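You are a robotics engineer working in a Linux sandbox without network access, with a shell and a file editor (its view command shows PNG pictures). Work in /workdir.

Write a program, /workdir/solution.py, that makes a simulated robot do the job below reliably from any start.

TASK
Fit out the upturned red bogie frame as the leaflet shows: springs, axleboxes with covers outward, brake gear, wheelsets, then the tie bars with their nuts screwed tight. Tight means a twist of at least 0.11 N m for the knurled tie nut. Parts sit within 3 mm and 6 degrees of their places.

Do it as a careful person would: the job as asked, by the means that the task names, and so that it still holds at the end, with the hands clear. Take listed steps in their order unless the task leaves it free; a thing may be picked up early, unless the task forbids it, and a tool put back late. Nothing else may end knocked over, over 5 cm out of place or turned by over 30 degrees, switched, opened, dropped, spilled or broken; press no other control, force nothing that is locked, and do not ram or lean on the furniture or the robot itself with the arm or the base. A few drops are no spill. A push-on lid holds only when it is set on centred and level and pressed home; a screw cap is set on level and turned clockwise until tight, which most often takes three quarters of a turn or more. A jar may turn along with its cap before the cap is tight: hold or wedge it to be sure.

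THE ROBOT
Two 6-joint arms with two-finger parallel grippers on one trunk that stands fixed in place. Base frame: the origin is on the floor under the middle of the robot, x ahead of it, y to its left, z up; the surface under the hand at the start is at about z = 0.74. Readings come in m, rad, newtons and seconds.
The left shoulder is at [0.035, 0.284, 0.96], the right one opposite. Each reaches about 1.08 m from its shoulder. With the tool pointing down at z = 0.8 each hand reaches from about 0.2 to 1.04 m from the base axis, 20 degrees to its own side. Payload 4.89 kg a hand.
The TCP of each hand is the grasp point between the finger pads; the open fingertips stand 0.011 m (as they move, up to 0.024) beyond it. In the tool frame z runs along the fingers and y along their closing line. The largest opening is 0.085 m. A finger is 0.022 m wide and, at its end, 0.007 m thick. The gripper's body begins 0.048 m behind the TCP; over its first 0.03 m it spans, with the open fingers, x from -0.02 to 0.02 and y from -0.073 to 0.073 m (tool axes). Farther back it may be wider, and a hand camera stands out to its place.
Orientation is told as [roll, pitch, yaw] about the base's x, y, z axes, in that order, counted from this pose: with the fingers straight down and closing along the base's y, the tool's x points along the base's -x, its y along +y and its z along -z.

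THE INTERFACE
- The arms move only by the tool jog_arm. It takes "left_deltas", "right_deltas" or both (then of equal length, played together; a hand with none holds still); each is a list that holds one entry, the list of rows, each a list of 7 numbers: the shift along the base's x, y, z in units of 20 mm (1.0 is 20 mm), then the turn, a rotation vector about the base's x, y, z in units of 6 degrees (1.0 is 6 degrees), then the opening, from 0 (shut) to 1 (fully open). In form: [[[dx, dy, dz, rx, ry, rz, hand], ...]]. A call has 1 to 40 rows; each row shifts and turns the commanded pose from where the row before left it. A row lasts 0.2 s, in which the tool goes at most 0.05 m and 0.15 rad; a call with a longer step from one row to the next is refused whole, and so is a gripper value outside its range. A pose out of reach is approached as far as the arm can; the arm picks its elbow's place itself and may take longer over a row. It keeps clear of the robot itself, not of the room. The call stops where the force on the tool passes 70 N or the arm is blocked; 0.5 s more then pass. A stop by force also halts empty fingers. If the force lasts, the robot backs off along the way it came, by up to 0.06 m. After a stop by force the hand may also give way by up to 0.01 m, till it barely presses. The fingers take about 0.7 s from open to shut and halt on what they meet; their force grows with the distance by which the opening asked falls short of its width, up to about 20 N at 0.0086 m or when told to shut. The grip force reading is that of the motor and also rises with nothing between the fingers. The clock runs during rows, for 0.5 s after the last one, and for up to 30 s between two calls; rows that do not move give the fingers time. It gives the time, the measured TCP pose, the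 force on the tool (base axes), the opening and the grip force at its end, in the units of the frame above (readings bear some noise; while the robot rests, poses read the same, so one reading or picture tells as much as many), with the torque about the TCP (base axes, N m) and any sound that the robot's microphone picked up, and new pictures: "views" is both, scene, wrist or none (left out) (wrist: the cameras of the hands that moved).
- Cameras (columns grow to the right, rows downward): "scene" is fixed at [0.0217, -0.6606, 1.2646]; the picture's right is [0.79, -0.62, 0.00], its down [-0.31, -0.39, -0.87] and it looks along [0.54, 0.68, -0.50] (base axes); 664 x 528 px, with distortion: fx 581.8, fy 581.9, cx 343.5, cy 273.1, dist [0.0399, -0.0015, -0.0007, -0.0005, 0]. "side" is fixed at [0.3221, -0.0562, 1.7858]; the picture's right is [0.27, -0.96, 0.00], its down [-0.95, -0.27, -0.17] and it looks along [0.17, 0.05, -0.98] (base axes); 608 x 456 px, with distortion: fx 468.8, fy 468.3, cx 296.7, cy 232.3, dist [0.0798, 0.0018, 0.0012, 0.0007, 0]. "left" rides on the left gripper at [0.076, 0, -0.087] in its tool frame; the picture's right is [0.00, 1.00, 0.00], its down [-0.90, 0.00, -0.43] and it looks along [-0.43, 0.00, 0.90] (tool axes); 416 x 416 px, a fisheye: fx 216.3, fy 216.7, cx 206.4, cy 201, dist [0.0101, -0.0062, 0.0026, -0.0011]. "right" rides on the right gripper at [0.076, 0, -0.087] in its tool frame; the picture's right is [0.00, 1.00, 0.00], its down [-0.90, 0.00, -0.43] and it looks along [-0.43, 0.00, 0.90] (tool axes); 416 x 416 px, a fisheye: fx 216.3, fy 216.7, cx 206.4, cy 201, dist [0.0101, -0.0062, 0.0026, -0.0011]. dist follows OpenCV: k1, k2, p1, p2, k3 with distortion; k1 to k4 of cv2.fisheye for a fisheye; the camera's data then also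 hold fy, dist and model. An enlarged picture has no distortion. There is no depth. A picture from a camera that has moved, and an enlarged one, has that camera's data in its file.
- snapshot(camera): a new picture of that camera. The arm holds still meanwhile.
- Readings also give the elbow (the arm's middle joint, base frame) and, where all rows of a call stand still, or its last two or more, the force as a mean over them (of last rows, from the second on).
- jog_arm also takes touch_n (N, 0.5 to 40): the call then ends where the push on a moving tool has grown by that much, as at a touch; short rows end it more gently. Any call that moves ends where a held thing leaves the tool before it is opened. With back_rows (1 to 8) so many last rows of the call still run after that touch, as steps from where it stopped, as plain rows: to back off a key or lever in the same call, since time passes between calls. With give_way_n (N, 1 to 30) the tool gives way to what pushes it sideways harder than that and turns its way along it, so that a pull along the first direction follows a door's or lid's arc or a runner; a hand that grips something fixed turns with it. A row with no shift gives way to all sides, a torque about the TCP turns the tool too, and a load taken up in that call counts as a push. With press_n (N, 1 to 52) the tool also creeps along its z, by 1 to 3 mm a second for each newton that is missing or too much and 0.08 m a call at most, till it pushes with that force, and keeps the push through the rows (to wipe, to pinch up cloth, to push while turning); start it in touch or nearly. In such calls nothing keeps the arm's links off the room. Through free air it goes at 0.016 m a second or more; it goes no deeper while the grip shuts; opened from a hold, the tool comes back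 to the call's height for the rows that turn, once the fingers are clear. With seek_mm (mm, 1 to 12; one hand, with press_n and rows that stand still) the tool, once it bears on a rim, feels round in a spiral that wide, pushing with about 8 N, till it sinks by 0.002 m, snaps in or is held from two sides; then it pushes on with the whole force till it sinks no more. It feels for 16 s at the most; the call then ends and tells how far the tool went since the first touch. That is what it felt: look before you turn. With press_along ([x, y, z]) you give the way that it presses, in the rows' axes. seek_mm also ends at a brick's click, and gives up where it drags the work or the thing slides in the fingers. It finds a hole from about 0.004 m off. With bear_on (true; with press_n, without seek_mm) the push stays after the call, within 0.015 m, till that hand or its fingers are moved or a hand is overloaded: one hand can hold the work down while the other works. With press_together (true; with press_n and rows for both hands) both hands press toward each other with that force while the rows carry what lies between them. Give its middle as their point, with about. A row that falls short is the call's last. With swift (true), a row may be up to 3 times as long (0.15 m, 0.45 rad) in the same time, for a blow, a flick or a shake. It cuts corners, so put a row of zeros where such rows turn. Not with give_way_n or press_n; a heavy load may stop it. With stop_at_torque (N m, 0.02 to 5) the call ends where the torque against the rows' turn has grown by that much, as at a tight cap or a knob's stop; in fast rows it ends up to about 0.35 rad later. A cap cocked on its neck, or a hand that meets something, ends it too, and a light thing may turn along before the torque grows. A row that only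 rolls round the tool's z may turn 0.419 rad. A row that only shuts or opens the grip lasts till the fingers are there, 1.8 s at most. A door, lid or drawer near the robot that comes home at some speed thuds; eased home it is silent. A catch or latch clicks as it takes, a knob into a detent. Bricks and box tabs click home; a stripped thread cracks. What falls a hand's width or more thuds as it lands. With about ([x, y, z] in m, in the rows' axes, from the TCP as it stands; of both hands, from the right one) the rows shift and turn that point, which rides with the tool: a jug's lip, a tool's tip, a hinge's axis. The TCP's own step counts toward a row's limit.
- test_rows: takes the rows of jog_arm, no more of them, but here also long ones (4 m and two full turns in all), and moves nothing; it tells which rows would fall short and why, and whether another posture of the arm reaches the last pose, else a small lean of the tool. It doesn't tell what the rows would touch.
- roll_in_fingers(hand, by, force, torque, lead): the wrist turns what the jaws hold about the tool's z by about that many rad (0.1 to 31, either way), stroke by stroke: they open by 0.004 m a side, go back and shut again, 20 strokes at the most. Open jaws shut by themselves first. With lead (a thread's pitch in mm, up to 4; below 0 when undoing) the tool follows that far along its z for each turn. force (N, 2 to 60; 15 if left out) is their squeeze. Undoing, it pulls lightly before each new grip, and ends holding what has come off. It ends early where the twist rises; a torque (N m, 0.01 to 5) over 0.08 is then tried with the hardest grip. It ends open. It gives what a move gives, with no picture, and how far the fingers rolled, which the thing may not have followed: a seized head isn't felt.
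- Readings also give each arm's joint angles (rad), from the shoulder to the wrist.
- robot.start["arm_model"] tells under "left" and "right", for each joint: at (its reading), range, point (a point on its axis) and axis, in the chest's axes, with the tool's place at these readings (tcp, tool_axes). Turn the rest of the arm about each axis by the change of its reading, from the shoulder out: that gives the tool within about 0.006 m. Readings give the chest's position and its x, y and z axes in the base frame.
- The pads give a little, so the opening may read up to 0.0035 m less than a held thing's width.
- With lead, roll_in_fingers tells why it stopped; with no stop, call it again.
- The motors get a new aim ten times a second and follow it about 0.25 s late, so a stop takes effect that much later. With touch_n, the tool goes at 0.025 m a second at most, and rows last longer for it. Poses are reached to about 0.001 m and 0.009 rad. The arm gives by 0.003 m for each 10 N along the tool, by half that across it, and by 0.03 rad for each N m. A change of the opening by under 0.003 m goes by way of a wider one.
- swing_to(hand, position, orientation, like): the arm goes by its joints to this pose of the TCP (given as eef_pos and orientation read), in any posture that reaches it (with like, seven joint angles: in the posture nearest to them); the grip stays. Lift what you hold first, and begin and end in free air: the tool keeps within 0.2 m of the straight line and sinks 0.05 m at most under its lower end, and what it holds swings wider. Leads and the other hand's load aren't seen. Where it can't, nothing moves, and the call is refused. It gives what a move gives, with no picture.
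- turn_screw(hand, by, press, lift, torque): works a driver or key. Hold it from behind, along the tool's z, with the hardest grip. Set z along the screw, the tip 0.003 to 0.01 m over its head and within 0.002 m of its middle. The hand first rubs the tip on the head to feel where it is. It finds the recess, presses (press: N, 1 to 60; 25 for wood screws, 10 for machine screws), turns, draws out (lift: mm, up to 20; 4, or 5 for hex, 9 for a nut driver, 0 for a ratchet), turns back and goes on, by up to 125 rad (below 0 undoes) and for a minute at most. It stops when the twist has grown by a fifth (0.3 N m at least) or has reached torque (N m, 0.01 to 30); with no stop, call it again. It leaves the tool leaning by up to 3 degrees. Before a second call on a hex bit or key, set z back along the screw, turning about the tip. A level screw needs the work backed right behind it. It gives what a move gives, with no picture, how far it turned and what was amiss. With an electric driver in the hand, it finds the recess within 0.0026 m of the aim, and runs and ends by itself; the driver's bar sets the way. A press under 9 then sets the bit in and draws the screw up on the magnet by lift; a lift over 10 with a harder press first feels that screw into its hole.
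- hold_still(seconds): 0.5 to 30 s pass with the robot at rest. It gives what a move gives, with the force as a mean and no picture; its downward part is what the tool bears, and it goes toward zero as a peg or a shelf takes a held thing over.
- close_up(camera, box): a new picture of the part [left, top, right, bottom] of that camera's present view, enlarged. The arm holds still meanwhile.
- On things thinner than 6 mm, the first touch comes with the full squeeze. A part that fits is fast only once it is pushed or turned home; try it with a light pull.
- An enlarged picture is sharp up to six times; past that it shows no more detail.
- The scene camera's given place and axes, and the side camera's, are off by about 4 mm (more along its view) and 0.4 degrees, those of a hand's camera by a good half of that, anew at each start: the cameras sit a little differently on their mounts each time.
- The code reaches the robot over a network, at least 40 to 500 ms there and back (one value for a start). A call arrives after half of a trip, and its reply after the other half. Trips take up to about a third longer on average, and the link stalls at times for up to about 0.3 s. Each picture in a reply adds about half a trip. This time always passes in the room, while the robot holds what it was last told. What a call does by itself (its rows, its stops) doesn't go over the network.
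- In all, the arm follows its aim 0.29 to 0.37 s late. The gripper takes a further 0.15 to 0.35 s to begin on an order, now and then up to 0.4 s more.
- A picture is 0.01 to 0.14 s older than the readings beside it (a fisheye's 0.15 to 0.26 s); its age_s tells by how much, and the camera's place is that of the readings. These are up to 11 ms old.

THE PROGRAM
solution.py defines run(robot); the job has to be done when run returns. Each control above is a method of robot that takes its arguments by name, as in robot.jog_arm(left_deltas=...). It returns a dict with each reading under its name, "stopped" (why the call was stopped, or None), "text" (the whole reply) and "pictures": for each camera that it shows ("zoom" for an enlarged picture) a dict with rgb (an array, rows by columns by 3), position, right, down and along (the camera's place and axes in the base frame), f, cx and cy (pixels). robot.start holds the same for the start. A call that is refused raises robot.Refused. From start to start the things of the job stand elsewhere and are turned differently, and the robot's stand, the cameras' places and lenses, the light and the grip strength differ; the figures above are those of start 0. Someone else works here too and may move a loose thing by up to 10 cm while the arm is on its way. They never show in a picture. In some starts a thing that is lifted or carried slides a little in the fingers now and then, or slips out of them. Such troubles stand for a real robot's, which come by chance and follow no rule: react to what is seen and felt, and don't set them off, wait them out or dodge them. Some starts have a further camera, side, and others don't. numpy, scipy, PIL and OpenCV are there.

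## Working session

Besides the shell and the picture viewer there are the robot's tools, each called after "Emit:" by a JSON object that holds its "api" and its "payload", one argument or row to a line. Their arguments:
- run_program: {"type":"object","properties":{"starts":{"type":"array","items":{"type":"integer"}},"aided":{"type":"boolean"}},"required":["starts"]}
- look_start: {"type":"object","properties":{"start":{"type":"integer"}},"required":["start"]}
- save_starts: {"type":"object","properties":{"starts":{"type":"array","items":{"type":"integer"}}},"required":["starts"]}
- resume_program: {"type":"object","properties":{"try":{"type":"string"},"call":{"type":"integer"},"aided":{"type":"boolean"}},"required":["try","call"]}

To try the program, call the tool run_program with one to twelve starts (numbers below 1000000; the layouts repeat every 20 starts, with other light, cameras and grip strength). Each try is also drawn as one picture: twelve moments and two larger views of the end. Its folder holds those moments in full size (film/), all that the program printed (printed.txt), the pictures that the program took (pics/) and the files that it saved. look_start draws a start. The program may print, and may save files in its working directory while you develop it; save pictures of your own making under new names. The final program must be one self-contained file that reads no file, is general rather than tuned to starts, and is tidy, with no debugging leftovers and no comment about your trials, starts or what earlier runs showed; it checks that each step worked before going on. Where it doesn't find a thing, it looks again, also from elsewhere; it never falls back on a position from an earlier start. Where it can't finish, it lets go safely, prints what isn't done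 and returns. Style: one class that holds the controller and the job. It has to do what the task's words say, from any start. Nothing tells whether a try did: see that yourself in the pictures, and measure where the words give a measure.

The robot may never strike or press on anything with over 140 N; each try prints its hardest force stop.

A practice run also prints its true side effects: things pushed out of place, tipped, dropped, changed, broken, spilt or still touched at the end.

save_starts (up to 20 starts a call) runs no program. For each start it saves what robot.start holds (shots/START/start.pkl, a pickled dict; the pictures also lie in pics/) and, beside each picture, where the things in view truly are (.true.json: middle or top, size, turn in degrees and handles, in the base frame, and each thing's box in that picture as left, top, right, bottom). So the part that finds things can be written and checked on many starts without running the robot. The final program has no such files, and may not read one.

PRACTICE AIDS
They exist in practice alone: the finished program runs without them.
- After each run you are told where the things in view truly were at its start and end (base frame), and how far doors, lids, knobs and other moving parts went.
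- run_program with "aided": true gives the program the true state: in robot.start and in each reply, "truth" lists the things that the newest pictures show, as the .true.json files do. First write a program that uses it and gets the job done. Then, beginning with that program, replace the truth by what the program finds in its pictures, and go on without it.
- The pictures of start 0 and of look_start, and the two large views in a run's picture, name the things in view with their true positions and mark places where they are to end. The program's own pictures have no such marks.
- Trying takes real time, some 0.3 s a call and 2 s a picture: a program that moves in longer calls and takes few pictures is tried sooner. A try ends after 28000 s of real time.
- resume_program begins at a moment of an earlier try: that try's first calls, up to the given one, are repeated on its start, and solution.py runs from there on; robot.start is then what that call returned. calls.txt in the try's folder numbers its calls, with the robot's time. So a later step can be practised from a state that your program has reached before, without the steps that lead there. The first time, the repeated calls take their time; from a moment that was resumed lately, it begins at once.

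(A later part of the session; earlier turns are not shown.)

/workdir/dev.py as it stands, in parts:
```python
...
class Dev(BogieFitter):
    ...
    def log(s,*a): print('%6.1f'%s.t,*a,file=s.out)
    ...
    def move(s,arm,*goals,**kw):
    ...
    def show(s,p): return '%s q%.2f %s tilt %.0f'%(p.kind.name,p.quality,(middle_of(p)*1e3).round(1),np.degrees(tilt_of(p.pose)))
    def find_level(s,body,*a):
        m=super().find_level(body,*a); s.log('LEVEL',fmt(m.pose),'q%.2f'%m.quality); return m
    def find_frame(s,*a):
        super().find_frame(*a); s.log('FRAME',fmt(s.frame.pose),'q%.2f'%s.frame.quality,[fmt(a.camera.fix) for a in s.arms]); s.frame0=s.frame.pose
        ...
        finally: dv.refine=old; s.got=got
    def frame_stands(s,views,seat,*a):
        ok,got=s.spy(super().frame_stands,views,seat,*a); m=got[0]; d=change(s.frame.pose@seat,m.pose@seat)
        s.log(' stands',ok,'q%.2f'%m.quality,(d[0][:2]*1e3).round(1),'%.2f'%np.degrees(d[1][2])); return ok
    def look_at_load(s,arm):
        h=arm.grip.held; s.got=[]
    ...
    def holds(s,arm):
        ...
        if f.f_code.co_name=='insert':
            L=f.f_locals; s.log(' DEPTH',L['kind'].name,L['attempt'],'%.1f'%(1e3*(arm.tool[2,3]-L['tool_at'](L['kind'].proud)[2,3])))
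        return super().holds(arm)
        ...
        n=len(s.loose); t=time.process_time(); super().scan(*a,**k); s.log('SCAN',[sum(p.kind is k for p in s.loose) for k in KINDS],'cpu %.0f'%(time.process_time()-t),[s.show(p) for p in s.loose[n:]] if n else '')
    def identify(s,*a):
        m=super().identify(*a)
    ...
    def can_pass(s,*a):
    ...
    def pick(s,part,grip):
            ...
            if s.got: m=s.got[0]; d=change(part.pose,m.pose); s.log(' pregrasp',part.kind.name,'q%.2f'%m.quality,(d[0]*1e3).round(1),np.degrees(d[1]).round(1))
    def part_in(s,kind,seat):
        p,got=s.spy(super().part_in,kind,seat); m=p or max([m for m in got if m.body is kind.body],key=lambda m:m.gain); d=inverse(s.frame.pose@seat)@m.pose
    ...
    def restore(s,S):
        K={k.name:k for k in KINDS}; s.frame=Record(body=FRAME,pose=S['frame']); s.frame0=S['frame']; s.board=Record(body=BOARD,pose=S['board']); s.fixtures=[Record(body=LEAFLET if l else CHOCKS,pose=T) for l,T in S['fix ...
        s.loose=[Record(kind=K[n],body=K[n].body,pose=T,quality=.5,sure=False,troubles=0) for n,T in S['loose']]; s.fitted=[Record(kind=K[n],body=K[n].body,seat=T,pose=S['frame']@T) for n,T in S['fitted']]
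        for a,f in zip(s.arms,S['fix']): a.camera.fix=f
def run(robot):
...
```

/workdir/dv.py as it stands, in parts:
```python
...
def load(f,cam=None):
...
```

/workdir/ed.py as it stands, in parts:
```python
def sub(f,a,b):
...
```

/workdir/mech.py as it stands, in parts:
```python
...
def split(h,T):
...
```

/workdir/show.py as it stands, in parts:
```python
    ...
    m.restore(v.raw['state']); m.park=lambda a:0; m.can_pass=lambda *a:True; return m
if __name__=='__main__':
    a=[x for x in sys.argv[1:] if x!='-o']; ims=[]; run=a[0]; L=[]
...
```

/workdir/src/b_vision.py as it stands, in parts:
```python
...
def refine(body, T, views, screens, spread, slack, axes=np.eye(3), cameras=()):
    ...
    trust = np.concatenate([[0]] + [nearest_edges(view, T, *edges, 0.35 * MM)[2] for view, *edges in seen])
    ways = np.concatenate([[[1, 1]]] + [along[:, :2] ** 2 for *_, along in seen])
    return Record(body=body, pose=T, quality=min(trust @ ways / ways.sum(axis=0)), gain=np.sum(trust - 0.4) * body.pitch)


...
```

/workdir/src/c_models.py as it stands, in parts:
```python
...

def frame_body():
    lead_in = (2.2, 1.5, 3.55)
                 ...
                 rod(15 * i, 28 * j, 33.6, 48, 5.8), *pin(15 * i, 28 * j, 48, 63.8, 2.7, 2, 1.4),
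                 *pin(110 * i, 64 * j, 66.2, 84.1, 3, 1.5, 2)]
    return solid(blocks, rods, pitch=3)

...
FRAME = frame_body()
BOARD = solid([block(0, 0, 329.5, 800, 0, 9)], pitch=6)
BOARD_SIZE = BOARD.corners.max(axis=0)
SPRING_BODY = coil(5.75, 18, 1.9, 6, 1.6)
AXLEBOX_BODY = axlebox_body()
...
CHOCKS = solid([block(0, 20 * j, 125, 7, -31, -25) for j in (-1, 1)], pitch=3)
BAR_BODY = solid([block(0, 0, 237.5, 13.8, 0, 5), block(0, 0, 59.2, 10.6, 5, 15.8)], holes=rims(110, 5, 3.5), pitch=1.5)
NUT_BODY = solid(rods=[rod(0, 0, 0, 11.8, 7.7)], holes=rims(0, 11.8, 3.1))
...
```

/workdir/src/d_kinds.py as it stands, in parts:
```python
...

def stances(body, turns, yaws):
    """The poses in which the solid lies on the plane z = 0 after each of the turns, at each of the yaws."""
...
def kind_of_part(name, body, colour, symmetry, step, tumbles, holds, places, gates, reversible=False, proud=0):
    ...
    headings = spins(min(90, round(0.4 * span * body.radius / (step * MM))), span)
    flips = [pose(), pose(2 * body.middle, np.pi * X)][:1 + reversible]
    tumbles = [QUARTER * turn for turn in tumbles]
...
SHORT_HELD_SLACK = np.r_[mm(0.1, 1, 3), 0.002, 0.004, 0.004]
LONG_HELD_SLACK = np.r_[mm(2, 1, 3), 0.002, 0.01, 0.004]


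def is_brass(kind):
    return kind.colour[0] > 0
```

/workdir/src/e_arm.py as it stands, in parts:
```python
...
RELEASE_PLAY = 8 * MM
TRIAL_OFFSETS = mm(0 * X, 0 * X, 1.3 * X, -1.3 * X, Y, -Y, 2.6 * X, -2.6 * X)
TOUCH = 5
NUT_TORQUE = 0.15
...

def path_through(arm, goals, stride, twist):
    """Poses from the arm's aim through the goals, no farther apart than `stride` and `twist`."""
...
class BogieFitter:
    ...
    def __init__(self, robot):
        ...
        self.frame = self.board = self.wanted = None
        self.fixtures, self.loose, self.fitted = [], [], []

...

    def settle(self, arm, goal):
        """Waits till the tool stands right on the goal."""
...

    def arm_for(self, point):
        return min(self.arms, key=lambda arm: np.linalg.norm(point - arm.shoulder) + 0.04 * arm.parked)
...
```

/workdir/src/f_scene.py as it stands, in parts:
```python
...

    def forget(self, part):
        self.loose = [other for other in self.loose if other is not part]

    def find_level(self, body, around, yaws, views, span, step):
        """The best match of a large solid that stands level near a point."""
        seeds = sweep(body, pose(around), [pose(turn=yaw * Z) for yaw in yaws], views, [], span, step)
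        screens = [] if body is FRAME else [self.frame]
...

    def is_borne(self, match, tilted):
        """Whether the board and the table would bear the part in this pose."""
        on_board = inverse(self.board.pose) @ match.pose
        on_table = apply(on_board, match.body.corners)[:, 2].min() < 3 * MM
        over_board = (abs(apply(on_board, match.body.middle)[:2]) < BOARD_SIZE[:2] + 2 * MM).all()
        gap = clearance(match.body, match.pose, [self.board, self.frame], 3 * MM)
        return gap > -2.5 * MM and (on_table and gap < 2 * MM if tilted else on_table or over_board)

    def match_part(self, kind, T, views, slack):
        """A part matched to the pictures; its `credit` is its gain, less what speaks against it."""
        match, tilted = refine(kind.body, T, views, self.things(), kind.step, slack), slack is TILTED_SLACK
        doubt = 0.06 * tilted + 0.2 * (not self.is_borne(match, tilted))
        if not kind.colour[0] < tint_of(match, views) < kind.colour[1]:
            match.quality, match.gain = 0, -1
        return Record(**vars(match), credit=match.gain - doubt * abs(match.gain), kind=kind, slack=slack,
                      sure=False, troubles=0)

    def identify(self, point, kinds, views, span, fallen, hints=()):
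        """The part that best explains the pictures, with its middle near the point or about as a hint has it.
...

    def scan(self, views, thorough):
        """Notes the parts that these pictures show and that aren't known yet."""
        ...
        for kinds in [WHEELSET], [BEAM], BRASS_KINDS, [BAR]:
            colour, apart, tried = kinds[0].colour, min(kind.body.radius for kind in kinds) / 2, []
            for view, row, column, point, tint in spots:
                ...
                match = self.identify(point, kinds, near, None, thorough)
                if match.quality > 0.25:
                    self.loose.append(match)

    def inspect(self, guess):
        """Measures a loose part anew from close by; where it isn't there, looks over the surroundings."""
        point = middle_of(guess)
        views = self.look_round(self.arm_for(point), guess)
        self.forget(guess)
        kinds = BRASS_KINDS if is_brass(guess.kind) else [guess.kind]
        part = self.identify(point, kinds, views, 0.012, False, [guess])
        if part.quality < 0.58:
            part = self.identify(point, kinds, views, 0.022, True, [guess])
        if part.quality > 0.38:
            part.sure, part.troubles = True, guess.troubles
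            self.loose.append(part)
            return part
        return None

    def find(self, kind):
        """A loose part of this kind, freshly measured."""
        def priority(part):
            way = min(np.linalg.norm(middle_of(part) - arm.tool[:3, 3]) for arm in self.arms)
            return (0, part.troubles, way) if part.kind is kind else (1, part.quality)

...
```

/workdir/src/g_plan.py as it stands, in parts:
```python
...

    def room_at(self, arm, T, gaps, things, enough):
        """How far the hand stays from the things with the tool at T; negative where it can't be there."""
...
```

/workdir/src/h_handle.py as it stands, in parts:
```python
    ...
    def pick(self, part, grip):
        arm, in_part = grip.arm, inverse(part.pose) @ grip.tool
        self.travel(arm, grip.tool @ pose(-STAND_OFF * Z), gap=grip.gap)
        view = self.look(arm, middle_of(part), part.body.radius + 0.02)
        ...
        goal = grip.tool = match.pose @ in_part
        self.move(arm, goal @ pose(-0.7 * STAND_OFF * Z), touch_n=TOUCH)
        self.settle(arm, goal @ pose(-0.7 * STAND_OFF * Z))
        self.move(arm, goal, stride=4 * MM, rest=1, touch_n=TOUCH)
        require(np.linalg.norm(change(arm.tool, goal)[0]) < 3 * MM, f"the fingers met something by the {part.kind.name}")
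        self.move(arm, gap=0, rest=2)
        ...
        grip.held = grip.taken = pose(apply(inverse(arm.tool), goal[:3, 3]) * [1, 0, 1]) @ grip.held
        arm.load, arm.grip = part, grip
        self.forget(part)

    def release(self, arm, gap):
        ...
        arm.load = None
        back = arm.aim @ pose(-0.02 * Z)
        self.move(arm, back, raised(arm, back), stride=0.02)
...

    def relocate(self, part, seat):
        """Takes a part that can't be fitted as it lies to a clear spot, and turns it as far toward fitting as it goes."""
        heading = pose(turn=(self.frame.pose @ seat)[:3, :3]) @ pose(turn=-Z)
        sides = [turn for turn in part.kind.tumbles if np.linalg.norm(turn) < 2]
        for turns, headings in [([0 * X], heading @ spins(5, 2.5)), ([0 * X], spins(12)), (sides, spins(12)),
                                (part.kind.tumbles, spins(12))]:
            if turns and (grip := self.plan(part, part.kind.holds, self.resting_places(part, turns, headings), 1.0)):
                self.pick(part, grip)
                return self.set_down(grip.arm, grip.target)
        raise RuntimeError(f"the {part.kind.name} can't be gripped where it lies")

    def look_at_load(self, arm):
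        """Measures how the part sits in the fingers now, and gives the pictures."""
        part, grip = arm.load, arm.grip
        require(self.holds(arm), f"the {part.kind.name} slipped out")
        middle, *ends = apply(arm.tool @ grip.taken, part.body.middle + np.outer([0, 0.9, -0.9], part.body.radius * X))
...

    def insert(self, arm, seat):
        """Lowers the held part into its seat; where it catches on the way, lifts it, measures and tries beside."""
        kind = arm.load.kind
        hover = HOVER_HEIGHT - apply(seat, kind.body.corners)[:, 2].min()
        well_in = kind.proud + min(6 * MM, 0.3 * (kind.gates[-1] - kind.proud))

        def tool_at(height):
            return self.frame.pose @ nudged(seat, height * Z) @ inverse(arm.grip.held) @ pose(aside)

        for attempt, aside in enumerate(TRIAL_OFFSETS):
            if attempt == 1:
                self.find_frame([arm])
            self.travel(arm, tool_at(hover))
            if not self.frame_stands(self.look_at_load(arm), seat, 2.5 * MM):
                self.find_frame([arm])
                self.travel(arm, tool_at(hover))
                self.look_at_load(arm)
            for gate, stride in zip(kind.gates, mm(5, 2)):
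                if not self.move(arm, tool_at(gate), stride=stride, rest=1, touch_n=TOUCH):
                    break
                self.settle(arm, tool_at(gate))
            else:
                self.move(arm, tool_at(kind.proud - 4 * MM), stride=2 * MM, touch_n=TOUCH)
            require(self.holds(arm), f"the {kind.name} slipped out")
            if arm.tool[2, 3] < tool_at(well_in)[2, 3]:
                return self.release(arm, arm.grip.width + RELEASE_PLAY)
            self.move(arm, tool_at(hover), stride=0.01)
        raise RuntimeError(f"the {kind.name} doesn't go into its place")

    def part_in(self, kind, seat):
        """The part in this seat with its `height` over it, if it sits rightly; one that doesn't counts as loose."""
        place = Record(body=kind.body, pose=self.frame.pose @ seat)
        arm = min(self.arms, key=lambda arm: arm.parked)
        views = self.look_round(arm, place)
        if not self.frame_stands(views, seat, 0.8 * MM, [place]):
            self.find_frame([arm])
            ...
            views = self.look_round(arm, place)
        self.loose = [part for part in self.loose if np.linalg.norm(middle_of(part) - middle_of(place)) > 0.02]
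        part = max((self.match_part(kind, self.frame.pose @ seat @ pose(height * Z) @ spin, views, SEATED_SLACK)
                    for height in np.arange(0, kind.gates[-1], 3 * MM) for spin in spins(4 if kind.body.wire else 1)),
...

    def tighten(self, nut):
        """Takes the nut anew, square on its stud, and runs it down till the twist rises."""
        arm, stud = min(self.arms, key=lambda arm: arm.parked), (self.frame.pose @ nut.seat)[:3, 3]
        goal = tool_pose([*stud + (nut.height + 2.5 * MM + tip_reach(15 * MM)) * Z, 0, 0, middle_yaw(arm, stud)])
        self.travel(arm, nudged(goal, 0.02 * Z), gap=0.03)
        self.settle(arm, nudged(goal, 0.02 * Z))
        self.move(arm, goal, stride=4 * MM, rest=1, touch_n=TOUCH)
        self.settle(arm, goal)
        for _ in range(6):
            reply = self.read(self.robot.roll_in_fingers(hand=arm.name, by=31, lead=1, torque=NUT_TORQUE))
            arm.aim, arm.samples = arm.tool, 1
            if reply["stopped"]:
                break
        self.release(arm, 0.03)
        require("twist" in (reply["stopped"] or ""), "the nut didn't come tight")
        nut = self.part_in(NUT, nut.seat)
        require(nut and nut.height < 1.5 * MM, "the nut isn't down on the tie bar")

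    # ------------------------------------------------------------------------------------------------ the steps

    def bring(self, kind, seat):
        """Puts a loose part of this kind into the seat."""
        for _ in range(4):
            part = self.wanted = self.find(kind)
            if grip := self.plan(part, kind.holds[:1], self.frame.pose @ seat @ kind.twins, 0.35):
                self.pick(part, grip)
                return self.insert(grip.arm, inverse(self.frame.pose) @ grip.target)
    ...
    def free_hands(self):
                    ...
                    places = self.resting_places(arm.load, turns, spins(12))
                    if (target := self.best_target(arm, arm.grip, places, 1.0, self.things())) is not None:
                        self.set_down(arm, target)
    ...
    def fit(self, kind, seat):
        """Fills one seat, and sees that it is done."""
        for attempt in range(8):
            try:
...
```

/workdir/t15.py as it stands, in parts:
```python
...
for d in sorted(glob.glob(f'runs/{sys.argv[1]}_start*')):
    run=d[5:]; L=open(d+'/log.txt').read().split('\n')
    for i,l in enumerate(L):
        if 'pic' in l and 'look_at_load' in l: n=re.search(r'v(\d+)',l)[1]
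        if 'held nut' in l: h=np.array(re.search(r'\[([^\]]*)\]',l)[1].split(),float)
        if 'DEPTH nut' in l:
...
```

View /workdir/tmp/a.png

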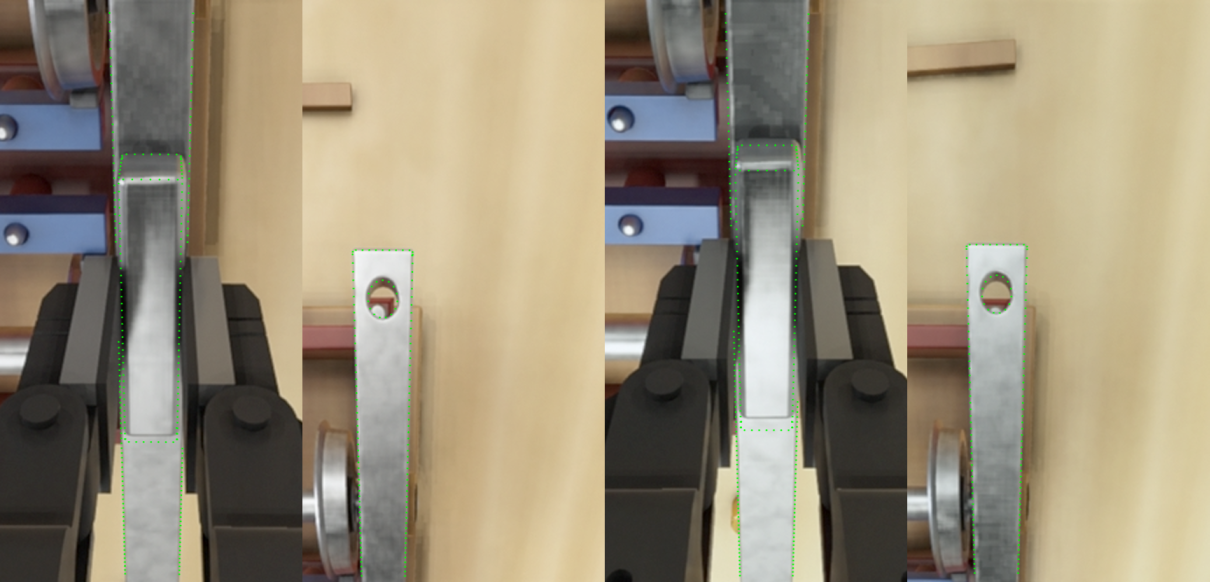

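```bash
cd /workdir && cat > t16.py <<'EOF'
from show import *
import re
def bar(top,hole,w=12,l=60,h=16,L=237.5,W=13.8):
    b=solid([block(0,0,L,W,0,5),block(0,0,l,w,5,h,top)],holes=rims(110,5,3.5) if hole else (),pitch=1.5)
    if hole==2:
        k=abs(np.hypot(abs(b.points[:,0])-.11,b.points[:,1])-.0035)<1e-5; b.points[k,0]+=np.sign(b.points[k,0]-.11*np.sign(b.points[k,0]))*.0011
    return b
B=[BAR_BODY,bar((1.2,1.2,1.2),1),bar((1.2,1.2,1.2),0),bar((1.2,1.2,1.2),2),bar((0,0,0),0,9.6,57.6),bar((1.2,1.2,10.9),0),bar((1.2,1.2,10.9),2)]
C=[];I=[]
for d in sorted(glob.glob('runs/012_start*')):
    run=d[5:]; L=open(d+'/log.txt').read().split('\n'); P=[]
    for i,l in enumerate(L):
        if ' pic ' in l: P.append(re.search(r'v(\d+)',l)[1])
        if 'held tie bar' in l:
            t=next(L[j-1] for j in range(i,len(L)) if 'DEPTH' in L[j]); C.append(([get(run,n) for n in P[-2:]],float(re.search(r'\[([^\]]*)\]',t)[1].split()[2]),[get(run,n) for n in P[-5:-2]]))
for b in B:
    o=[]
    for V,z,W in C:
        S=V[0].raw['state']; held=[x for x in S['load'] if x][0][1]; tool=V[0].hand.pose
        for v in V: v.in_front=v.in_front[:1]
        T0=min((T for n,T in W[2].raw['state']['loose'] if n=='tie bar'),key=lambda T:np.linalg.norm(T[:3,3]-W[2].raw['target'])); mi=refine(b,T0,W[:2],[],2*MM,LEVEL_SLACK)
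        m=max((refine(b,tool@nudged(held,s*Z),V,[],MM,LONG_HELD_SLACK,tool[:3,:3]) for s in mm(0,-3,3)),key=lambda m:m.gain); h=inverse(tool)@m.pose
        o.append([m.quality,z-1e3*(S['frame']@BAR.seats[0]@inverse(h))[2,3],1e3*change(held,h)[0][0],np.degrees(change(held,h)[1][1]),mi.quality])
    o=np.array(o); print('q %.2f min %.2f'%(o[:,0].mean(),o[:,0].min()),'depth %.1f+-%.1f x %.1f+-%.1f pitch %.2f+-%.2f inspq %.2f+-%.2f'%tuple(x for k in (1,2,3,4) for x in (o[:,k].mean(),o[:,k].std())))
EOF
python t16.py
```

```text
q 0.59 min 0.26 depth 1.5+-1.5 x -0.2+-0.5 pitch 0.41+-0.43 inspq 0.75+-0.04
q 0.69 min 0.58 depth 1.1+-1.0 x -0.5+-0.5 pitch 0.70+-0.24 inspq 0.68+-0.03
q 0.70 min 0.62 depth 1.2+-1.0 x -0.5+-0.5 pitch 0.63+-0.26 inspq 0.63+-0.03
q 0.66 min 0.53 depth 1.1+-0.9 x -0.5+-0.5 pitch 0.66+-0.26 inspq 0.59+-0.03
q 0.66 min 0.52 depth 0.6+-1.1 x -0.2+-0.5 pitch 0.54+-0.41 inspq 0.68+-0.04
q 0.65 min 0.37 depth 1.4+-1.1 x -0.2+-0.6 pitch 0.47+-0.40 inspq 0.68+-0.04
q 0.60 min 0.43 depth 1.3+-1.0 x -0.4+-0.5 pitch 0.43+-0.42 inspq 0.63+-0.04
```

```bash
cd /workdir && sed -i 's/^B=\[.*/c=(1.2,1.2,1.2);B=[bar(c,1,L=238,W=14),bar(c,1,L=237,W=13.6),bar(c,1,L=236,W=13.8),bar(c,1,h=15.5),bar((1,1,1),1,11.6,59.6,15.8),bar((1,1,1),1,11.6,59.6,15.8,238,13.8),bar((.8,.8,.8),1,11.2,59.2,15.8,238,13.8)]/' t16.py && python t16.py
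```

```text
q 0.66 min 0.55 depth 0.8+-0.9 x -0.5+-0.5 pitch 0.51+-0.26 inspq 0.68+-0.03
q 0.67 min 0.50 depth 1.4+-1.0 x -0.4+-0.5 pitch 0.81+-0.30 inspq 0.66+-0.03
q 0.59 min 0.38 depth 1.2+-1.5 x -0.2+-0.6 pitch 0.60+-0.31 inspq 0.58+-0.03
q 0.70 min 0.62 depth 1.4+-0.9 x -0.6+-0.4 pitch 0.64+-0.22 inspq 0.69+-0.03
q 0.70 min 0.63 depth 1.1+-0.9 x -0.5+-0.4 pitch 0.67+-0.24 inspq 0.70+-0.03
q 0.70 min 0.63 depth 1.0+-0.9 x -0.6+-0.5 pitch 0.55+-0.29 inspq 0.70+-0.03
q 0.68 min 0.57 depth 1.0+-0.9 x -0.5+-0.5 pitch 0.46+-0.33 inspq 0.71+-0.04
```

```bash
cd /workdir && cp -r src old/src_012 && cat > /tmp/e2.py <<'EOF'
import sys; sys.path.insert(0,'/workdir')
from ed import *
sub('c','''BAR_BODY = solid([block(0, 0, 237.5, 13.8, 0, 5), block(0, 0, 59.2, 10.6, 5, 15.8)], holes=rims(110, 5, 3.5), pitch=1.5)''',
'''BAR_BODY = solid([block(0, 0, 238, 13.8, 0, 5), block(0, 0, 59.6, 11.6, 5, 15.8, top=(1, 1, 1))],
                 holes=rims(110, 5, 3.5), pitch=1.5)''')
sub('c','''                 *pin(110 * i, 64 * j, 66.2, 84.1, 3, 1.5, 2)]''','''                 *stud(110 * i, 64 * j, 66.2)]''')
sub('c','''def frame_body():''','''def stud(x, y, low):
    return pin(x, y, low, 84.1, 3, 1.5, 2)


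def frame_body():''')
sub('c','''BOARD = solid(''','''STUD = solid(rods=stud(0, 0, 71.2), pitch=0.5)
BOARD = solid(''')
sub('c','''SPRING_BODY =''','''BESIDE_BOARD = solid([block(0, 605 * side, 600, 300, 0, 50) for side in (-1, 1)], pitch=6)
SPRING_BODY =''')
sub('d','LONG_HELD_SLACK = np.r_[mm(2, 1, 3), 0.002, 0.01, 0.004]','LONG_HELD_SLACK = np.r_[mm(2, 1, 3), 0.002, 0.006, 0.004]')
sub('b','''    ways = np.concatenate([[[1, 1]]] + [along[:, :2] ** 2 for *_, along in seen])''','''    ways = np.concatenate([[[2, 2]]] + [along ** 2 @ [[1, 0], [0, 1], [0, 1]] for *_, along in seen])''')

between('f','    def forget(','    def find_level(','''    def forget(self, part):
        """Strikes the part off the loose ones, with any unconfirmed sighting at its place."""
        self.loose = [other for other in self.loose if other is not part
                      and (other.sure or np.linalg.norm(middle_of(other) - middle_of(part)) > 0.022)]

''')
between('f','    def find_frame(','    def frame_stands(','''    def frame_guesses(self, arm):
        """Poses that the frame may have: the last one measured, then those that pictures from above suggest."""
        level, heading = SURFACE + BOARD_SIZE[2], QUARTER
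        if self.frame:
            yield self.frame.pose
            level, heading = self.frame.pose[2, 3], change(pose(), self.frame.pose)[1][2]
        for x, y in (0.56, 0), (0.5, 0.15), (0.5, -0.15), (0.7, 0.1), (0.7, -0.1):
            view = self.look_from(arm, np.array([x, y, level + 0.03]), 0.27, 0.5, 0, 0, 0.3)
            match = self.find_level(FRAME, (x, y, level), heading + np.arange(-QUARTER, QUARTER, 0.06), [view], 0.2, 4 * MM)
            if match.quality > 0.25:
                yield match.pose

    def find_frame(self, arms):
        """Measures the frame from several sides; the first time, that also trues the cameras' mounts."""
        cameras = [] if self.frame else [arm.camera for arm in arms]
        slack = np.r_[mm(20, 20, 3 if cameras else 0.02), 1e-4, 1e-4, 0.1]
        for T in self.frame_guesses(arms[0]):
            views = [self.look_from(arm, T[:3, 3] + [0, aside, 0.05], 0.42 * away, away, yaw, pitch)
                     for arm in arms for away, yaw, pitch, aside in
                     [(0.27, 1.5, 0.44, -0.04), (0.25, 1.5, -0.15, 0.05), (0.24, 0, -0.2, 0.06 * arm.side),
                      (0.25, -1.5, -0.15, -0.05), (0.38, -1.5, 0.44, 0)]]
            for camera in cameras:
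                camera.fix = pose()
            for spread in mm(8, 2):
                fitted = [Record(body=part.body, pose=T @ part.seat) for part in self.fitted]
                match = refine(FRAME, T, views, fitted, spread, slack, cameras=cameras)
                T = match.pose
            if match.quality > 0.4:
                self.frame = match
                for part in self.fitted:
                    part.pose = T @ part.seat
                return
        raise RuntimeError("the frame wasn't found")

''')
between('f','    def is_borne(','    def identify(','''    def is_borne(self, match, tilted):
        """Whether the board and the table would bear the part in this pose."""
        on_board = inverse(self.board.pose) @ match.pose
        lowest = apply(on_board, match.body.corners)[:, 2].min()
        over_board = (abs(apply(on_board, match.body.middle)[:2]) < BOARD_SIZE[:2] + 2 * MM).all()
        gap = clearance(match.body, match.pose, [self.board, self.frame], 3 * MM)
        return min(gap, lowest) > -2.5 * MM and (lowest < 3 * MM and gap < 2 * MM if tilted else lowest < 3 * MM or over_board)

    def match_part(self, kind, T, views, slack):
        """A part matched to the pictures; its `credit` is its gain, less the `doubt` that it could rest so."""
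        match, tilted = refine(kind.body, T, views, self.things(), kind.step, slack), slack is TILTED_SLACK
        doubt = 0.06 * tilted + 0.2 * (not self.is_borne(match, tilted))
        if not kind.colour[0] < tint_of(match, views) < kind.colour[1]:
            match.quality, match.gain = 0, -1
        return Record(**vars(match), doubt=doubt, credit=match.gain - doubt * abs(match.gain), kind=kind, slack=slack,
                      sure=False, one_way=False, troubles=0)

''')
sub('f','''            colour, apart, tried = kinds[0].colour''','''            if not is_brass(kinds[0]) and self.count(kinds[0]) >= len(kinds[0].seats):
                continue
            colour, apart, tried = kinds[0].colour''')
sub('f','''                if match.quality > 0.25:
                    self.loose.append(match)
''','''                if match.quality > 0.25:
                    self.loose.append(match)
        for part in sorted(self.loose, key=lambda part: (part.sure, part.quality - part.doubt)):
            if not is_brass(part.kind) and self.count(part.kind) > len(part.kind.seats):
                self.loose = [other for other in self.loose if other is not part]
''')
sub('f','''    def scan(self''','''    def count(self, kind):
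        return sum(part.kind is kind for part in self.loose + self.fitted)

    def scan(self''')
between('f','    def inspect(','    def find(self, kind)','''    def inspect(self, guess):
        """Measures a loose part anew from close by, and gives it if it is there."""
        point = middle_of(guess)
        views = self.look_round(self.arm_for(point), guess)
        self.forget(guess)
        kinds = BRASS_KINDS if is_brass(guess.kind) else [guess.kind]
        part = self.identify(point, kinds, views, 0.012, False, [guess])
        if part.quality < 0.58:
            part = self.identify(point, kinds, views, 0.022, True, [guess])
        if part.quality < 0.38:
            return None
        part.sure, part.troubles, part.one_way = True, guess.troubles, guess.one_way and part.kind is guess.kind
        if part.one_way and part.pose[:3, 2] @ guess.pose[:3, 2] < 0:
            part.pose = part.pose @ overturn(part.body)
        self.loose.append(part)
        return part

''')
sub('d','''flips = [pose(), pose(2 * body.middle, np.pi * X)][:1 + reversible]''','''flips = [pose(), overturn(body)][:1 + reversible]''')
sub('d','''def stances(''','''def overturn(body):
    return pose(2 * body.middle, np.pi * X)


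def stances(''')
sub('d','''def is_brass(kind):''','''def twins_of(part):
    """The turns that leave the part as good as it is; one that is known to fit `one_way` only isn't turned over."""
    return np.array([twin for twin in part.kind.twins if twin[2, 2] > 0 or not part.one_way])


def is_brass(kind):''')
sub('f','''return (0, part.troubles, way) if''','''return (0, not part.one_way, part.troubles, way) if''')

between('g','    def room_at(',None,'''    def obstacles(self, part):
        """What the hand keeps off while it handles the part; other people's things may lie beside the board."""
        beside = Record(body=BESIDE_BOARD, pose=self.board.pose)
        part_is_clear = distance(BESIDE_BOARD, apply(inverse(self.board.pose), [middle_of(part)]))[0] > 0.015
        return self.things(but=part) + [beside] * int(part_is_clear)

    def room_at(self, arm, T, gaps, things, enough):
        """How far the hand stays from the things with the tool at T; negative where it can't be there."""
        if not in_reach(arm, T) or abs(tool_values(arm, T)[5] - middle_yaw(arm, T[:3, 3])) > 2.75:
            return -1
        sunk_board = Record(body=BOARD, pose=nudged(self.board.pose, (MM - enough) * Z))
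        for body in *(fingers(round(gap / MM)) for gap in gaps), HOUSING:
            if enough < 0 or apply(T, body.corners)[:, 2].min() < self.board.pose[2, 3] + MM:
                return -1
            enough = clearance(body, T, [sunk_board, *things], enough)
        return enough

    def can_grip(self, arm, part, grip, things):
        """Whether the open fingers get round the part with this grip, and none like it has failed."""
        return (not any(np.linalg.norm(shift) < 0.015 and np.linalg.norm(turn) < 0.25
                        for shift, turn in (change(T, grip.tool) for T in self.failed_grips[-3:]))
                and clearance(fingers(round(grip.gap / MM)), grip.tool, [part], MM) > 0
                and self.room_at(arm, grip.tool, (grip.gap, grip.width), things, grip.margin) >= grip.margin)

    def best_target(self, arm, grip, targets, most_lean, things):
        """Of these poses for the gripped part, the one with most room for the hand and the least lean and turn, if any."""
        best, yaw = (-np.inf, None), tool_values(arm, grip.tool)[5]
        for target, T in zip(targets, targets @ inverse(grip.held)):
            if (lean := np.pi - tilt_of(T)) < most_lean:
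                cost = 20 * lean + abs(tool_values(arm, T)[5] - yaw)
                if 4 - cost > best[0]:
                    room = self.room_at(arm, T, (grip.width, grip.width + RELEASE_PLAY), things, 4 * MM) / MM
                    if room > 1 and room - cost > best[0]:
                        best = room - cost, target
        return best[1]

    def plan(self, part, holds, targets, most_lean):
        """The plainest grip that takes the part to one of the target poses, with its `arm` and `target`, if any."""
        things, middle = self.obstacles(part), middle_of(part)
        nearest = self.arm_for(middle)
        for arm in [nearest, self.arms[nearest.side < 0]][:1 + int(abs(middle[1]) < 0.2)] if len(targets) else ():
            possible = (grip for grip in grips(part, holds, middle_yaw(arm, middle))
                        if -(targets[:, 2, :3] @ grip.held[2, :3]).min() > np.cos(most_lean)
                        and self.can_grip(arm, part, grip, things))
            for grip in itertools.islice(possible, 25):
                grip.arm, grip.target = arm, self.best_target(arm, grip, targets, most_lean, things)
                if grip.target is None:
                    continue
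                start, end = grip.tool, grip.target @ inverse(grip.held)
                self.park(self.arms[arm.side < 0])
                if self.can_pass(arm, raised(arm, drawn_back(start)), drawn_back(start), start, raised(arm, start),
                                 raised(arm, end), end, drawn_back(end), raised(arm, drawn_back(end))):
                    return grip
        return None

    def resting_places(self, part, turns, headings):
        """Poses of the part just above the nearest clear stretches of the board."""
        things, on_board = self.things(but=part), apply(inverse(self.board.pose), middle_of(part))
        spots = sorted(itertools.product(np.arange(-0.12, 0.13, 0.03), np.arange(-0.36, 0.37, 0.03)),
                       key=lambda spot: np.linalg.norm(spot - on_board[:2] * [0.3, 0.9]))
        poses, places = stances(part.body, turns, headings), []
        for room, spot in itertools.product((0.07, 0.05, 0.03, 0.012), spots):
            for T in pose([*spot, BOARD_SIZE[2] + DROP]) @ poses if len(places) < 3 * len(poses) else ():
                if ((abs(apply(T, part.body.corners)[:, :2]) < BOARD_SIZE[:2] - 0.01).all()
                        and clearance(part.body, self.board.pose @ T, things, room) >= room):
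                    places.append(self.board.pose @ T)
        return np.array([place @ twin for place in places for twin in twins_of(part)])

    def plan_relocation(self, part, seat):
        """A grip that takes the part to a clear spot: upright, else lying so that it can be stood up next, else anyhow."""
        def toward(turns, headings):
            return self.plan(part, part.kind.holds, self.resting_places(part, turns, headings), MOST_LEAN)

        like_seat = pose(turn=(self.frame.pose @ seat)[:3, :3]) @ pose(turn=-Z) @ spins(5, 2.5)
        if grip := toward([0 * X], like_seat) or not part.kind.round and toward([0 * X], spins(12)):
            return grip
        sides = [turn for turn in part.kind.tumbles if np.linalg.norm(turn) < 2]
        for heading in spins(6) if sides else ():
            if grip := toward(sides, [heading]):
                present, part.pose = part.pose, nudged(grip.target, -DROP * Z)
                can_go_on = toward([0 * X], spins(12))
                part.pose = present
                if can_go_on:
                    return grip
        return toward([*sides, np.pi * X], spins(12))
''')
sub('e','''def path_through(''','''def drawn_back(T, share=1.0):
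    return T @ pose(-share * STAND_OFF * Z)


def path_through(''')
sub('e','''TRIAL_OFFSETS = mm(0 * X, 0 * X, 1.3 * X, -1.3 * X, Y, -Y, 2.6 * X, -2.6 * X)
''','''TRIAL_OFFSETS = mm(0 * X, 0.5 * X, 0 * X, *0.7 * AROUND[1:], 0 * X, *1.2 * AROUND)
MOST_LEAN = 1.0
''')
sub('e','''self.fixtures, self.loose, self.fitted = [], [], []''','''self.fixtures, self.loose, self.fitted, self.failed_grips = [], [], [], []''')
between('e','    def settle(','    def arm_for(','''    def settle(self, arm, goal, within=0.6 * MM):
        """Waits a while for the tool to stand right on the goal."""
        for _ in range(7):
            error = change(arm.tool, goal)[0]
            require(np.linalg.norm(error) < 7 * MM, "the hand didn't get to its place")
            if np.linalg.norm(error * [1, 1, 0.3]) < within:
                return
            self.move(arm, goal)

''')
sub('h','''        self.travel(arm, grip.tool @ pose(-STAND_OFF * Z), gap=grip.gap)''','''        self.failed_grips.append(grip.tool)
        self.travel(arm, drawn_back(grip.tool), gap=grip.gap)''')
sub('h','''        self.move(arm, goal @ pose(-0.7 * STAND_OFF * Z), touch_n=TOUCH)
        self.settle(arm, goal @ pose(-0.7 * STAND_OFF * Z))
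        self.move(arm, goal, stride=4 * MM, rest=1, touch_n=TOUCH)
''','''        if self.move(arm, drawn_back(goal, 0.7), touch_n=TOUCH):
            self.settle(arm, drawn_back(goal, 0.7))
            self.move(arm, goal, stride=4 * MM, rest=1, touch_n=TOUCH)
''')
sub('h','''        arm.load, arm.grip = part, grip
''','''        arm.load, arm.grip, self.failed_grips = part, grip, []
''')
sub('h','''        back = arm.aim @ pose(-0.02 * Z)''','''        back = drawn_back(arm.aim, 0.6)''')
between('h','    def relocate(','    def look_at_load(','''    def relocate(self, part, seat):
        """Takes a part that can't be fitted as it lies to a clear spot, or else the neighbour that is in the way."""
        grip = self.plan_relocation(part, seat)
        if not grip:
            neighbour = min((other for other in self.loose if other is not part), default=None,
                            key=lambda other: clearance(part.body, part.pose, [other], 0.1))
            require(neighbour and clearance(part.body, part.pose, [neighbour], 0.1) < 0.06,
                    f"the {part.kind.name} can't be gripped where it lies")
            if not (part := self.inspect(neighbour)):
                return
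            require(grip := self.plan_relocation(part, seat), f"the {part.kind.name} can't be cleared away")
        self.pick(part, grip)
        self.set_down(grip.arm, grip.target)

''')
between('h','    def insert(','    def part_in(','''    def insert(self, arm, seat):
        """Lowers the held part into its seat; where it catches on the way, lifts it, measures and tries beside.

        A nut has so little play that it is first aimed at its stud as the picture of the nut shows that.
        """
        kind, sighted = arm.load.kind, 0 * X
        hover = HOVER_HEIGHT - apply(seat, kind.body.corners)[:, 2].min()
        well_in = kind.proud + min(6 * MM, 0.3 * (kind.gates[-1] - kind.proud))

        def tool_at(height):
            return nudged(self.frame.pose @ seat, sighted + height * Z) @ inverse(arm.grip.held) @ pose(aside)

        for attempt, aside in enumerate(TRIAL_OFFSETS):
            self.travel(arm, tool_at(hover))
            views = self.look_at_load(arm)
            if attempt == 2 or not self.frame_stands(views, seat, 2.5 * MM):
                self.find_frame([arm])
                self.travel(arm, tool_at(hover))
                views = self.look_at_load(arm)
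            if kind is NUT:
                foot = self.frame.pose @ pose(seat[:3, 3] * [1, 1, 0])
                sighted = change(foot, refine(STUD, foot, views, [], MM, STANDING_SLACK).pose)[0] * (attempt < 6)
            for gate, stride in zip(kind.gates, mm(5, 2)):
                if not self.move(arm, tool_at(gate), stride=stride, rest=1, touch_n=TOUCH):
                    break
                self.settle(arm, tool_at(gate), 0.4 * MM)
            else:
                self.move(arm, tool_at(kind.proud - 4 * MM), stride=2 * MM, touch_n=TOUCH)
            require(self.holds(arm), f"the {kind.name} slipped out")
            if arm.tool[2, 3] < tool_at(well_in)[2, 3]:
                return self.release(arm, arm.grip.width + RELEASE_PLAY)
            self.move(arm, tool_at(hover), stride=0.01)
        raise RuntimeError(f"the {kind.name} doesn't go into its place")

''')
sub('h','''0.8 * MM, [place]):''','''MM, [place]):''')
sub('h','''        self.loose = [part for part in self.loose if np.linalg.norm(middle_of(part) - middle_of(place)) > 0.02]
''','''        self.loose = [part for part in self.loose if np.linalg.norm(middle_of(part) - middle_of(place)) > 0.02]
''')
between('h','    def tighten(','    # ----','''    def tighten(self, nut):
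        """Takes the nut anew, square on its stud, and runs it down till the twist rises.

        A nut that is down and still spins hasn't taken the thread; it comes off again, to go on the other way up.
        """
        arm, seat = min(self.arms, key=lambda arm: arm.parked), nut.seat
        foot = (self.frame.pose @ seat)[:3, 3]
        goal = tool_pose([*foot + (nut.height + 2.5 * MM + tip_reach(15 * MM)) * Z, 0, 0, middle_yaw(arm, foot)])
        self.travel(arm, drawn_back(goal, 0.6), gap=0.03)
        self.settle(arm, drawn_back(goal, 0.6))
        self.move(arm, goal, stride=4 * MM, rest=1, touch_n=TOUCH)
        self.settle(arm, goal)
        for _ in range(1 + round(abs(nut.height) / (1.5 * MM))):
            stopped = self.read(self.robot.roll_in_fingers(hand=arm.name, by=31, lead=1, torque=NUT_TORQUE))["stopped"]
            arm.aim, arm.samples = arm.tool, 1
            if stopped:
                break
        self.release(arm, 0.03)
        was_down, nut = nut.height < 1.5 * MM, self.part_in(NUT, seat)
        require(nut and nut.height < 1.5 * MM, "the nut isn't down on the tie bar")
        if was_down and not stopped:
            nut.pose, nut.one_way = nut.pose @ overturn(nut.body), True
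            self.relocate(nut, seat)
        require("twist" in (stopped or ""), "the nut didn't come tight")

''')
sub('h','''        for _ in range(4):
            part = self.wanted = self.find(kind)
            if grip := self.plan(part, kind.holds[:1], self.frame.pose @ seat @ kind.twins, 0.35):''','''        for _ in range(6):
            part = self.wanted = self.find(kind)
            if grip := self.plan(part, kind.holds[:1], self.frame.pose @ seat @ twins_of(part), 0.35):''')
sub('h','places, 1.0, self.things())','places, MOST_LEAN, self.things())')
sub('h','for attempt in range(8):','for attempt in range(10):')
sub('/workdir/dev.py','sure=False,troubles=0)','sure=False,troubles=0,one_way=False,doubt=0)')
sub('/workdir/dev.py',"for a,f in zip(s.arms,S['fix']): a.camera.fix=f","s.failed_grips=[]\n        for a,f in zip(s.arms,S['fix']): a.camera.fix=f")
sub('/workdir/dev.py',"L['tool_at'](L['kind'].proud)[2,3])))","L['tool_at'](L['kind'].proud)[2,3])),(L['sighted'][:2]*1e3).round(1) if L['kind'] is NUT else '')")
EOF
python /tmp/e2.py && python lint.py; sed -n 1,40p t10.py
```

```text
1269 lines; over 120: 18
from off import *
K={k.name:k for k in KINDS}
for s in map(int,sys.argv[1:]):
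    m=setup(s); m.park=lambda a:0; m.can_pass=lambda *a:True; m.log=lambda *a:0
    m.loose=[Record(kind=K[n],body=K[n].body,pose=T) for n,T in pickle.load(open(f'tmp/loose{s}.pkl','rb'))]; t0=time.time()
    m.fixtures+=[Record(body=CHOCKS, pose=part.pose) for part in m.loose if part.kind is WHEELSET]
    for k in KINDS:
        for seat in k.seats:
            p=[p for p in m.loose if p.kind is k][0]; t=time.time()
            g=m.plan(p,k.holds[:1],m.frame.pose@seat@k.twins,.35); how='direct'
            if not g: how='RELOC'; g=m.plan(p,k.holds,m.resting_places(p,[0*X]),1.0)
            if not g or how!='direct' or g.margin<.005 or -g.tool[2,2]<.999 or time.time()-t>1: print(s,m.show(Record(quality=0,**vars(p))),how,g and (g.arm.name,tool_values(g.arm,g.tool)[3:].round(2).tolist(),tool_values(g.arm,g.target@inverse(g.held))[3:].round(2).tolist(),(apply(g.held,p.body.middle)*1e3).round(1).tolist(),'gap %.0f margin %.1f'%(g.gap*1e3,g.margin*1e3)),'%.1fs'%(time.time()-t))
            m.forget(p); p.seat=seat; p.pose=m.frame.pose@seat; m.fitted.append(p)
    print('total',time.time()-t0)
```

```bash
cd /workdir && cat > t17.py <<'EOF'
from show import *
def prep(run,*ns):
    V=[get(run,n) for n in ns]; m=offl(V[0]); m.look_round=lambda *a:V; m.loose=[p for p in m.loose if p.kind is not BAR or tilt_of(p.pose)<.3 and m.count(BAR)<9]; m.wanted=None
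    def pick(part,grip): print('   PICK',part.kind.name); grip.arm.load=part; m.forget(part)
    def set_down(arm,T): p=arm.load; p.pose=nudged(T,-DROP*Z); m.loose.append(p); print('   DOWN',(middle_of(p)*1e3).round(),p.pose[:3,2].round(2)); m.lastp=p
    m.pick=pick; m.set_down=set_down; old=m.log; m.log=lambda *a:0 if a[0]==' plan' and a[2] is None and float(a[3][4:])<2 else old(*[str(x).replace('array','').replace('  ',' ') for x in a]); return m,V
def chain(m,p):
    seat=p.kind.seats[sum(f.kind is p.kind for f in m.fitted)]
    for _ in range(4):
        if m.plan(p,p.kind.holds[:1],m.frame.pose@seat@twins_of(p),.35): return print('   OK')
        m.relocate(p,seat)
if __name__=='__main__':
  for run,*ns in [('012_start49',35,36),('012_start50',76,77),('012_start50',106,107),('012_start46',185,186),('012_start53',176,177)]:
    print(run,ns); m,V=prep(run,*ns); g=min(m.loose,key=lambda p:np.linalg.norm(middle_of(p)-V[0].raw['target'])); chain(m,m.inspect(g))
  m,V=prep('012_start53',183,184); p=m.part_in(NUT,NUT.seats[2]); p.pose=p.pose@overturn(p.body); p.one_way=True; m.relocate(p,NUT.seats[2]); chain(m,p)
EOF
time python t17.py
```

```text
012_start49 [35, 36]
   0.0  ident spring q0.71 [ 477. -233.3 748.7] tilt 0
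   0.0  plan spring None cpu 9.5
   0.0  plan spring None cpu 11.7
   0.0  plan spring None cpu 2.8
   0.0  plan spring None cpu 2.9
   0.0  plan spring None cpu 2.9
   0.0  plan spring None cpu 2.8
   0.0  plan spring None cpu 2.8
   0.0  plan spring None cpu 2.8
   0.0  plan spring None cpu 11.4
   0.0  ident tie bar q0.29 [ 478.9 -348.3 749.8] tilt 18
   0.0  ident tie bar q0.09 [ 487. -334.4 746.1] tilt 101
   0.0  plan spring ('right', ([0. , 0. , 0.07]), ([-0. , -0. , 1.45]), ([-6. , 0. , 20.3]), 'gap 22 margin 2.0') cpu 5.1
   OK
012_start50 [76, 77]
   0.0  ident nut q0.40 [ 765.3 -423.2 748.8] tilt 95
   0.0  ident axlebox q0.75 [ 775.8 -425.  751.5] tilt 90
   0.0  plan axlebox ('right', ([-0.14, 0.06, 1.15]), ([ 0.07, 0.13, -0.52]), ([ 0.6, 0. , 23.5]), 'gap 46 margin 2.5') cpu 0.2
   0.0  plan axlebox ('right', ([-0.3 , -0.52, -0.52]), ([ 0.48, 0.84, -0.52]), ([ 1.9, -0. , 20.6]), 'gap 48 margin 7.0') cpu 0.0
   PICK axlebox
   DOWN [ 729. -360.  761.] [-0.87  0.5   0.  ]
   0.0  plan axlebox ('right', ([-0.3 , -0.52, -0.52]), ([-0.03, 0.97, 0.03]), ([ 1.9, -0. , 20.6]), 'gap 48 margin 7.0') cpu 0.0
   PICK axlebox
   DOWN [ 699. -360.  759.] [-0.  0.  1.]
   0.0  plan axlebox ('right', ([-0. , -0. , -1.54]), ([-0. , -0. , -1.54]), ([-0. , -0.6, 20.1]), 'gap 39 margin 7.0') cpu 0.1
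   OK
012_start50 [106, 107]
   0.0  ident brake beam q0.27 [888.9 95.1 753.4] tilt 0
   0.0  ident brake beam q0.56 [893.4 95.8 748.7] tilt 90
   0.0  plan brake beam ('left', ([ 0.04, -0.3 , 0.12]), ([-0.3 , -0. , -1.57]), ([11.3, 0. , 18.2]), 'gap 21 margin 7.0') cpu 0.1
   0.0  plan brake beam ('right', ([ 0.95, 0. , -1.57]), ([-0.54, 0.31, -2.09]), ([-0.5, 0. , 28. ]), 'gap 21 margin 7.0') cpu 0.2
   PICK brake beam
   DOWN [ 669. -300.  758.] [ 0. -1.  0.]
   0.0  plan brake beam ('right', ([ 0.95, 0. , -1.57]), ([-0.62, -0.02, -1.54]), ([-0.5, 0. , 28. ]), 'gap 21 margin 7.0') cpu 0.2
   PICK brake beam
   DOWN [ 699. -300.  762.] [-0.  0.  1.]
   0.0  plan brake beam ('right', ([-0. , -0. , 0.03]), ([-0. , -0. , 0.03]), ([-0. , 2.3, 15.5]), 'gap 28 margin 7.0') cpu 0.1
   OK
012_start46 [185, 186]
   0.0  ident nut q0.76 [ 423.4 -305.4 748.5] tilt 90
   0.0  plan nut ('right', ([ 0.07, -0.6 , 0.12]), ([-0.05, 0.97, 0.05]), ([-0.1, -0. , 24.3]), 'gap 31 margin 7.0') cpu 1.4
   PICK nut
   DOWN [ 540. -289.  756.] [-0.  0.  1.]
   0.0  plan nut ('right', ([-0. , -0. , 0.05]), ([-0., -0., 0.]), ([-0. , 0. , 20.4]), 'gap 31 margin 7.0') cpu 0.1
   OK
012_start53 [176, 177]
   0.0  ident nut q0.81 [ 879.9 -117.6 747.5] tilt 90
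   0.0  plan nut ('right', ([ 0.07, -0.6 , 0.12]), ([ 0.84, 0.48, -1.05]), ([ 5.9, 0. , 22.3]), 'gap 29 margin 2.5') cpu 1.3
   PICK nut
   DOWN [790. -99. 755.] [-0. -0.  1.]
   0.0  plan nut ('right', ([ 0. , -0. , 0.26]), ([ 0. , -0. , 0.21]), ([-0. , 0. , 20.4]), 'gap 31 margin 7.0') cpu 0.1
   OK
   0.0  stands True q0.56 [0. 0.2] 0.01
   0.0 SEAT nut True q0.80 [ 0.3 -0.1 0.1] tilt 0.5 cpu 145
   0.0  plan nut ('left', ([-0.18, -0.57, -0.31]), ([-0.96, -0. , 1.57]), ([ 5.9, -0. , 24.2]), 'gap 29 margin 2.5') cpu 10.6
   0.0  plan nut ('left', ([ 0.6 , 0. , -1.57]), ([-0.84, 0.48, -2.09]), ([-2.9, -0. , 22.3]), 'gap 31 margin 7.0') cpu 4.0
   PICK nut
   DOWN [820. 171. 757.] [ 0. -1.  0.]
   0.0  plan nut ('left', ([ 0.6 , 0. , -1.57]), ([-0.84, 0.49, -2.1 ]), ([-2.9, -0. , 22.3]), 'gap 31 margin 7.0') cpu 1.8
   PICK nut
   DOWN [820. 171. 755.] [-0. -0.  1.]
   0.0  plan nut ('left', ([ 0. , -0. , -0.26]), ([ 0. , -0. , -0.31]), ([-0. , 0. , 20.4]), 'gap 31 margin 7.0') cpu 0.1
   OK
real	2m45.700s
user	2m44.132s
sys	0m0.197s
```

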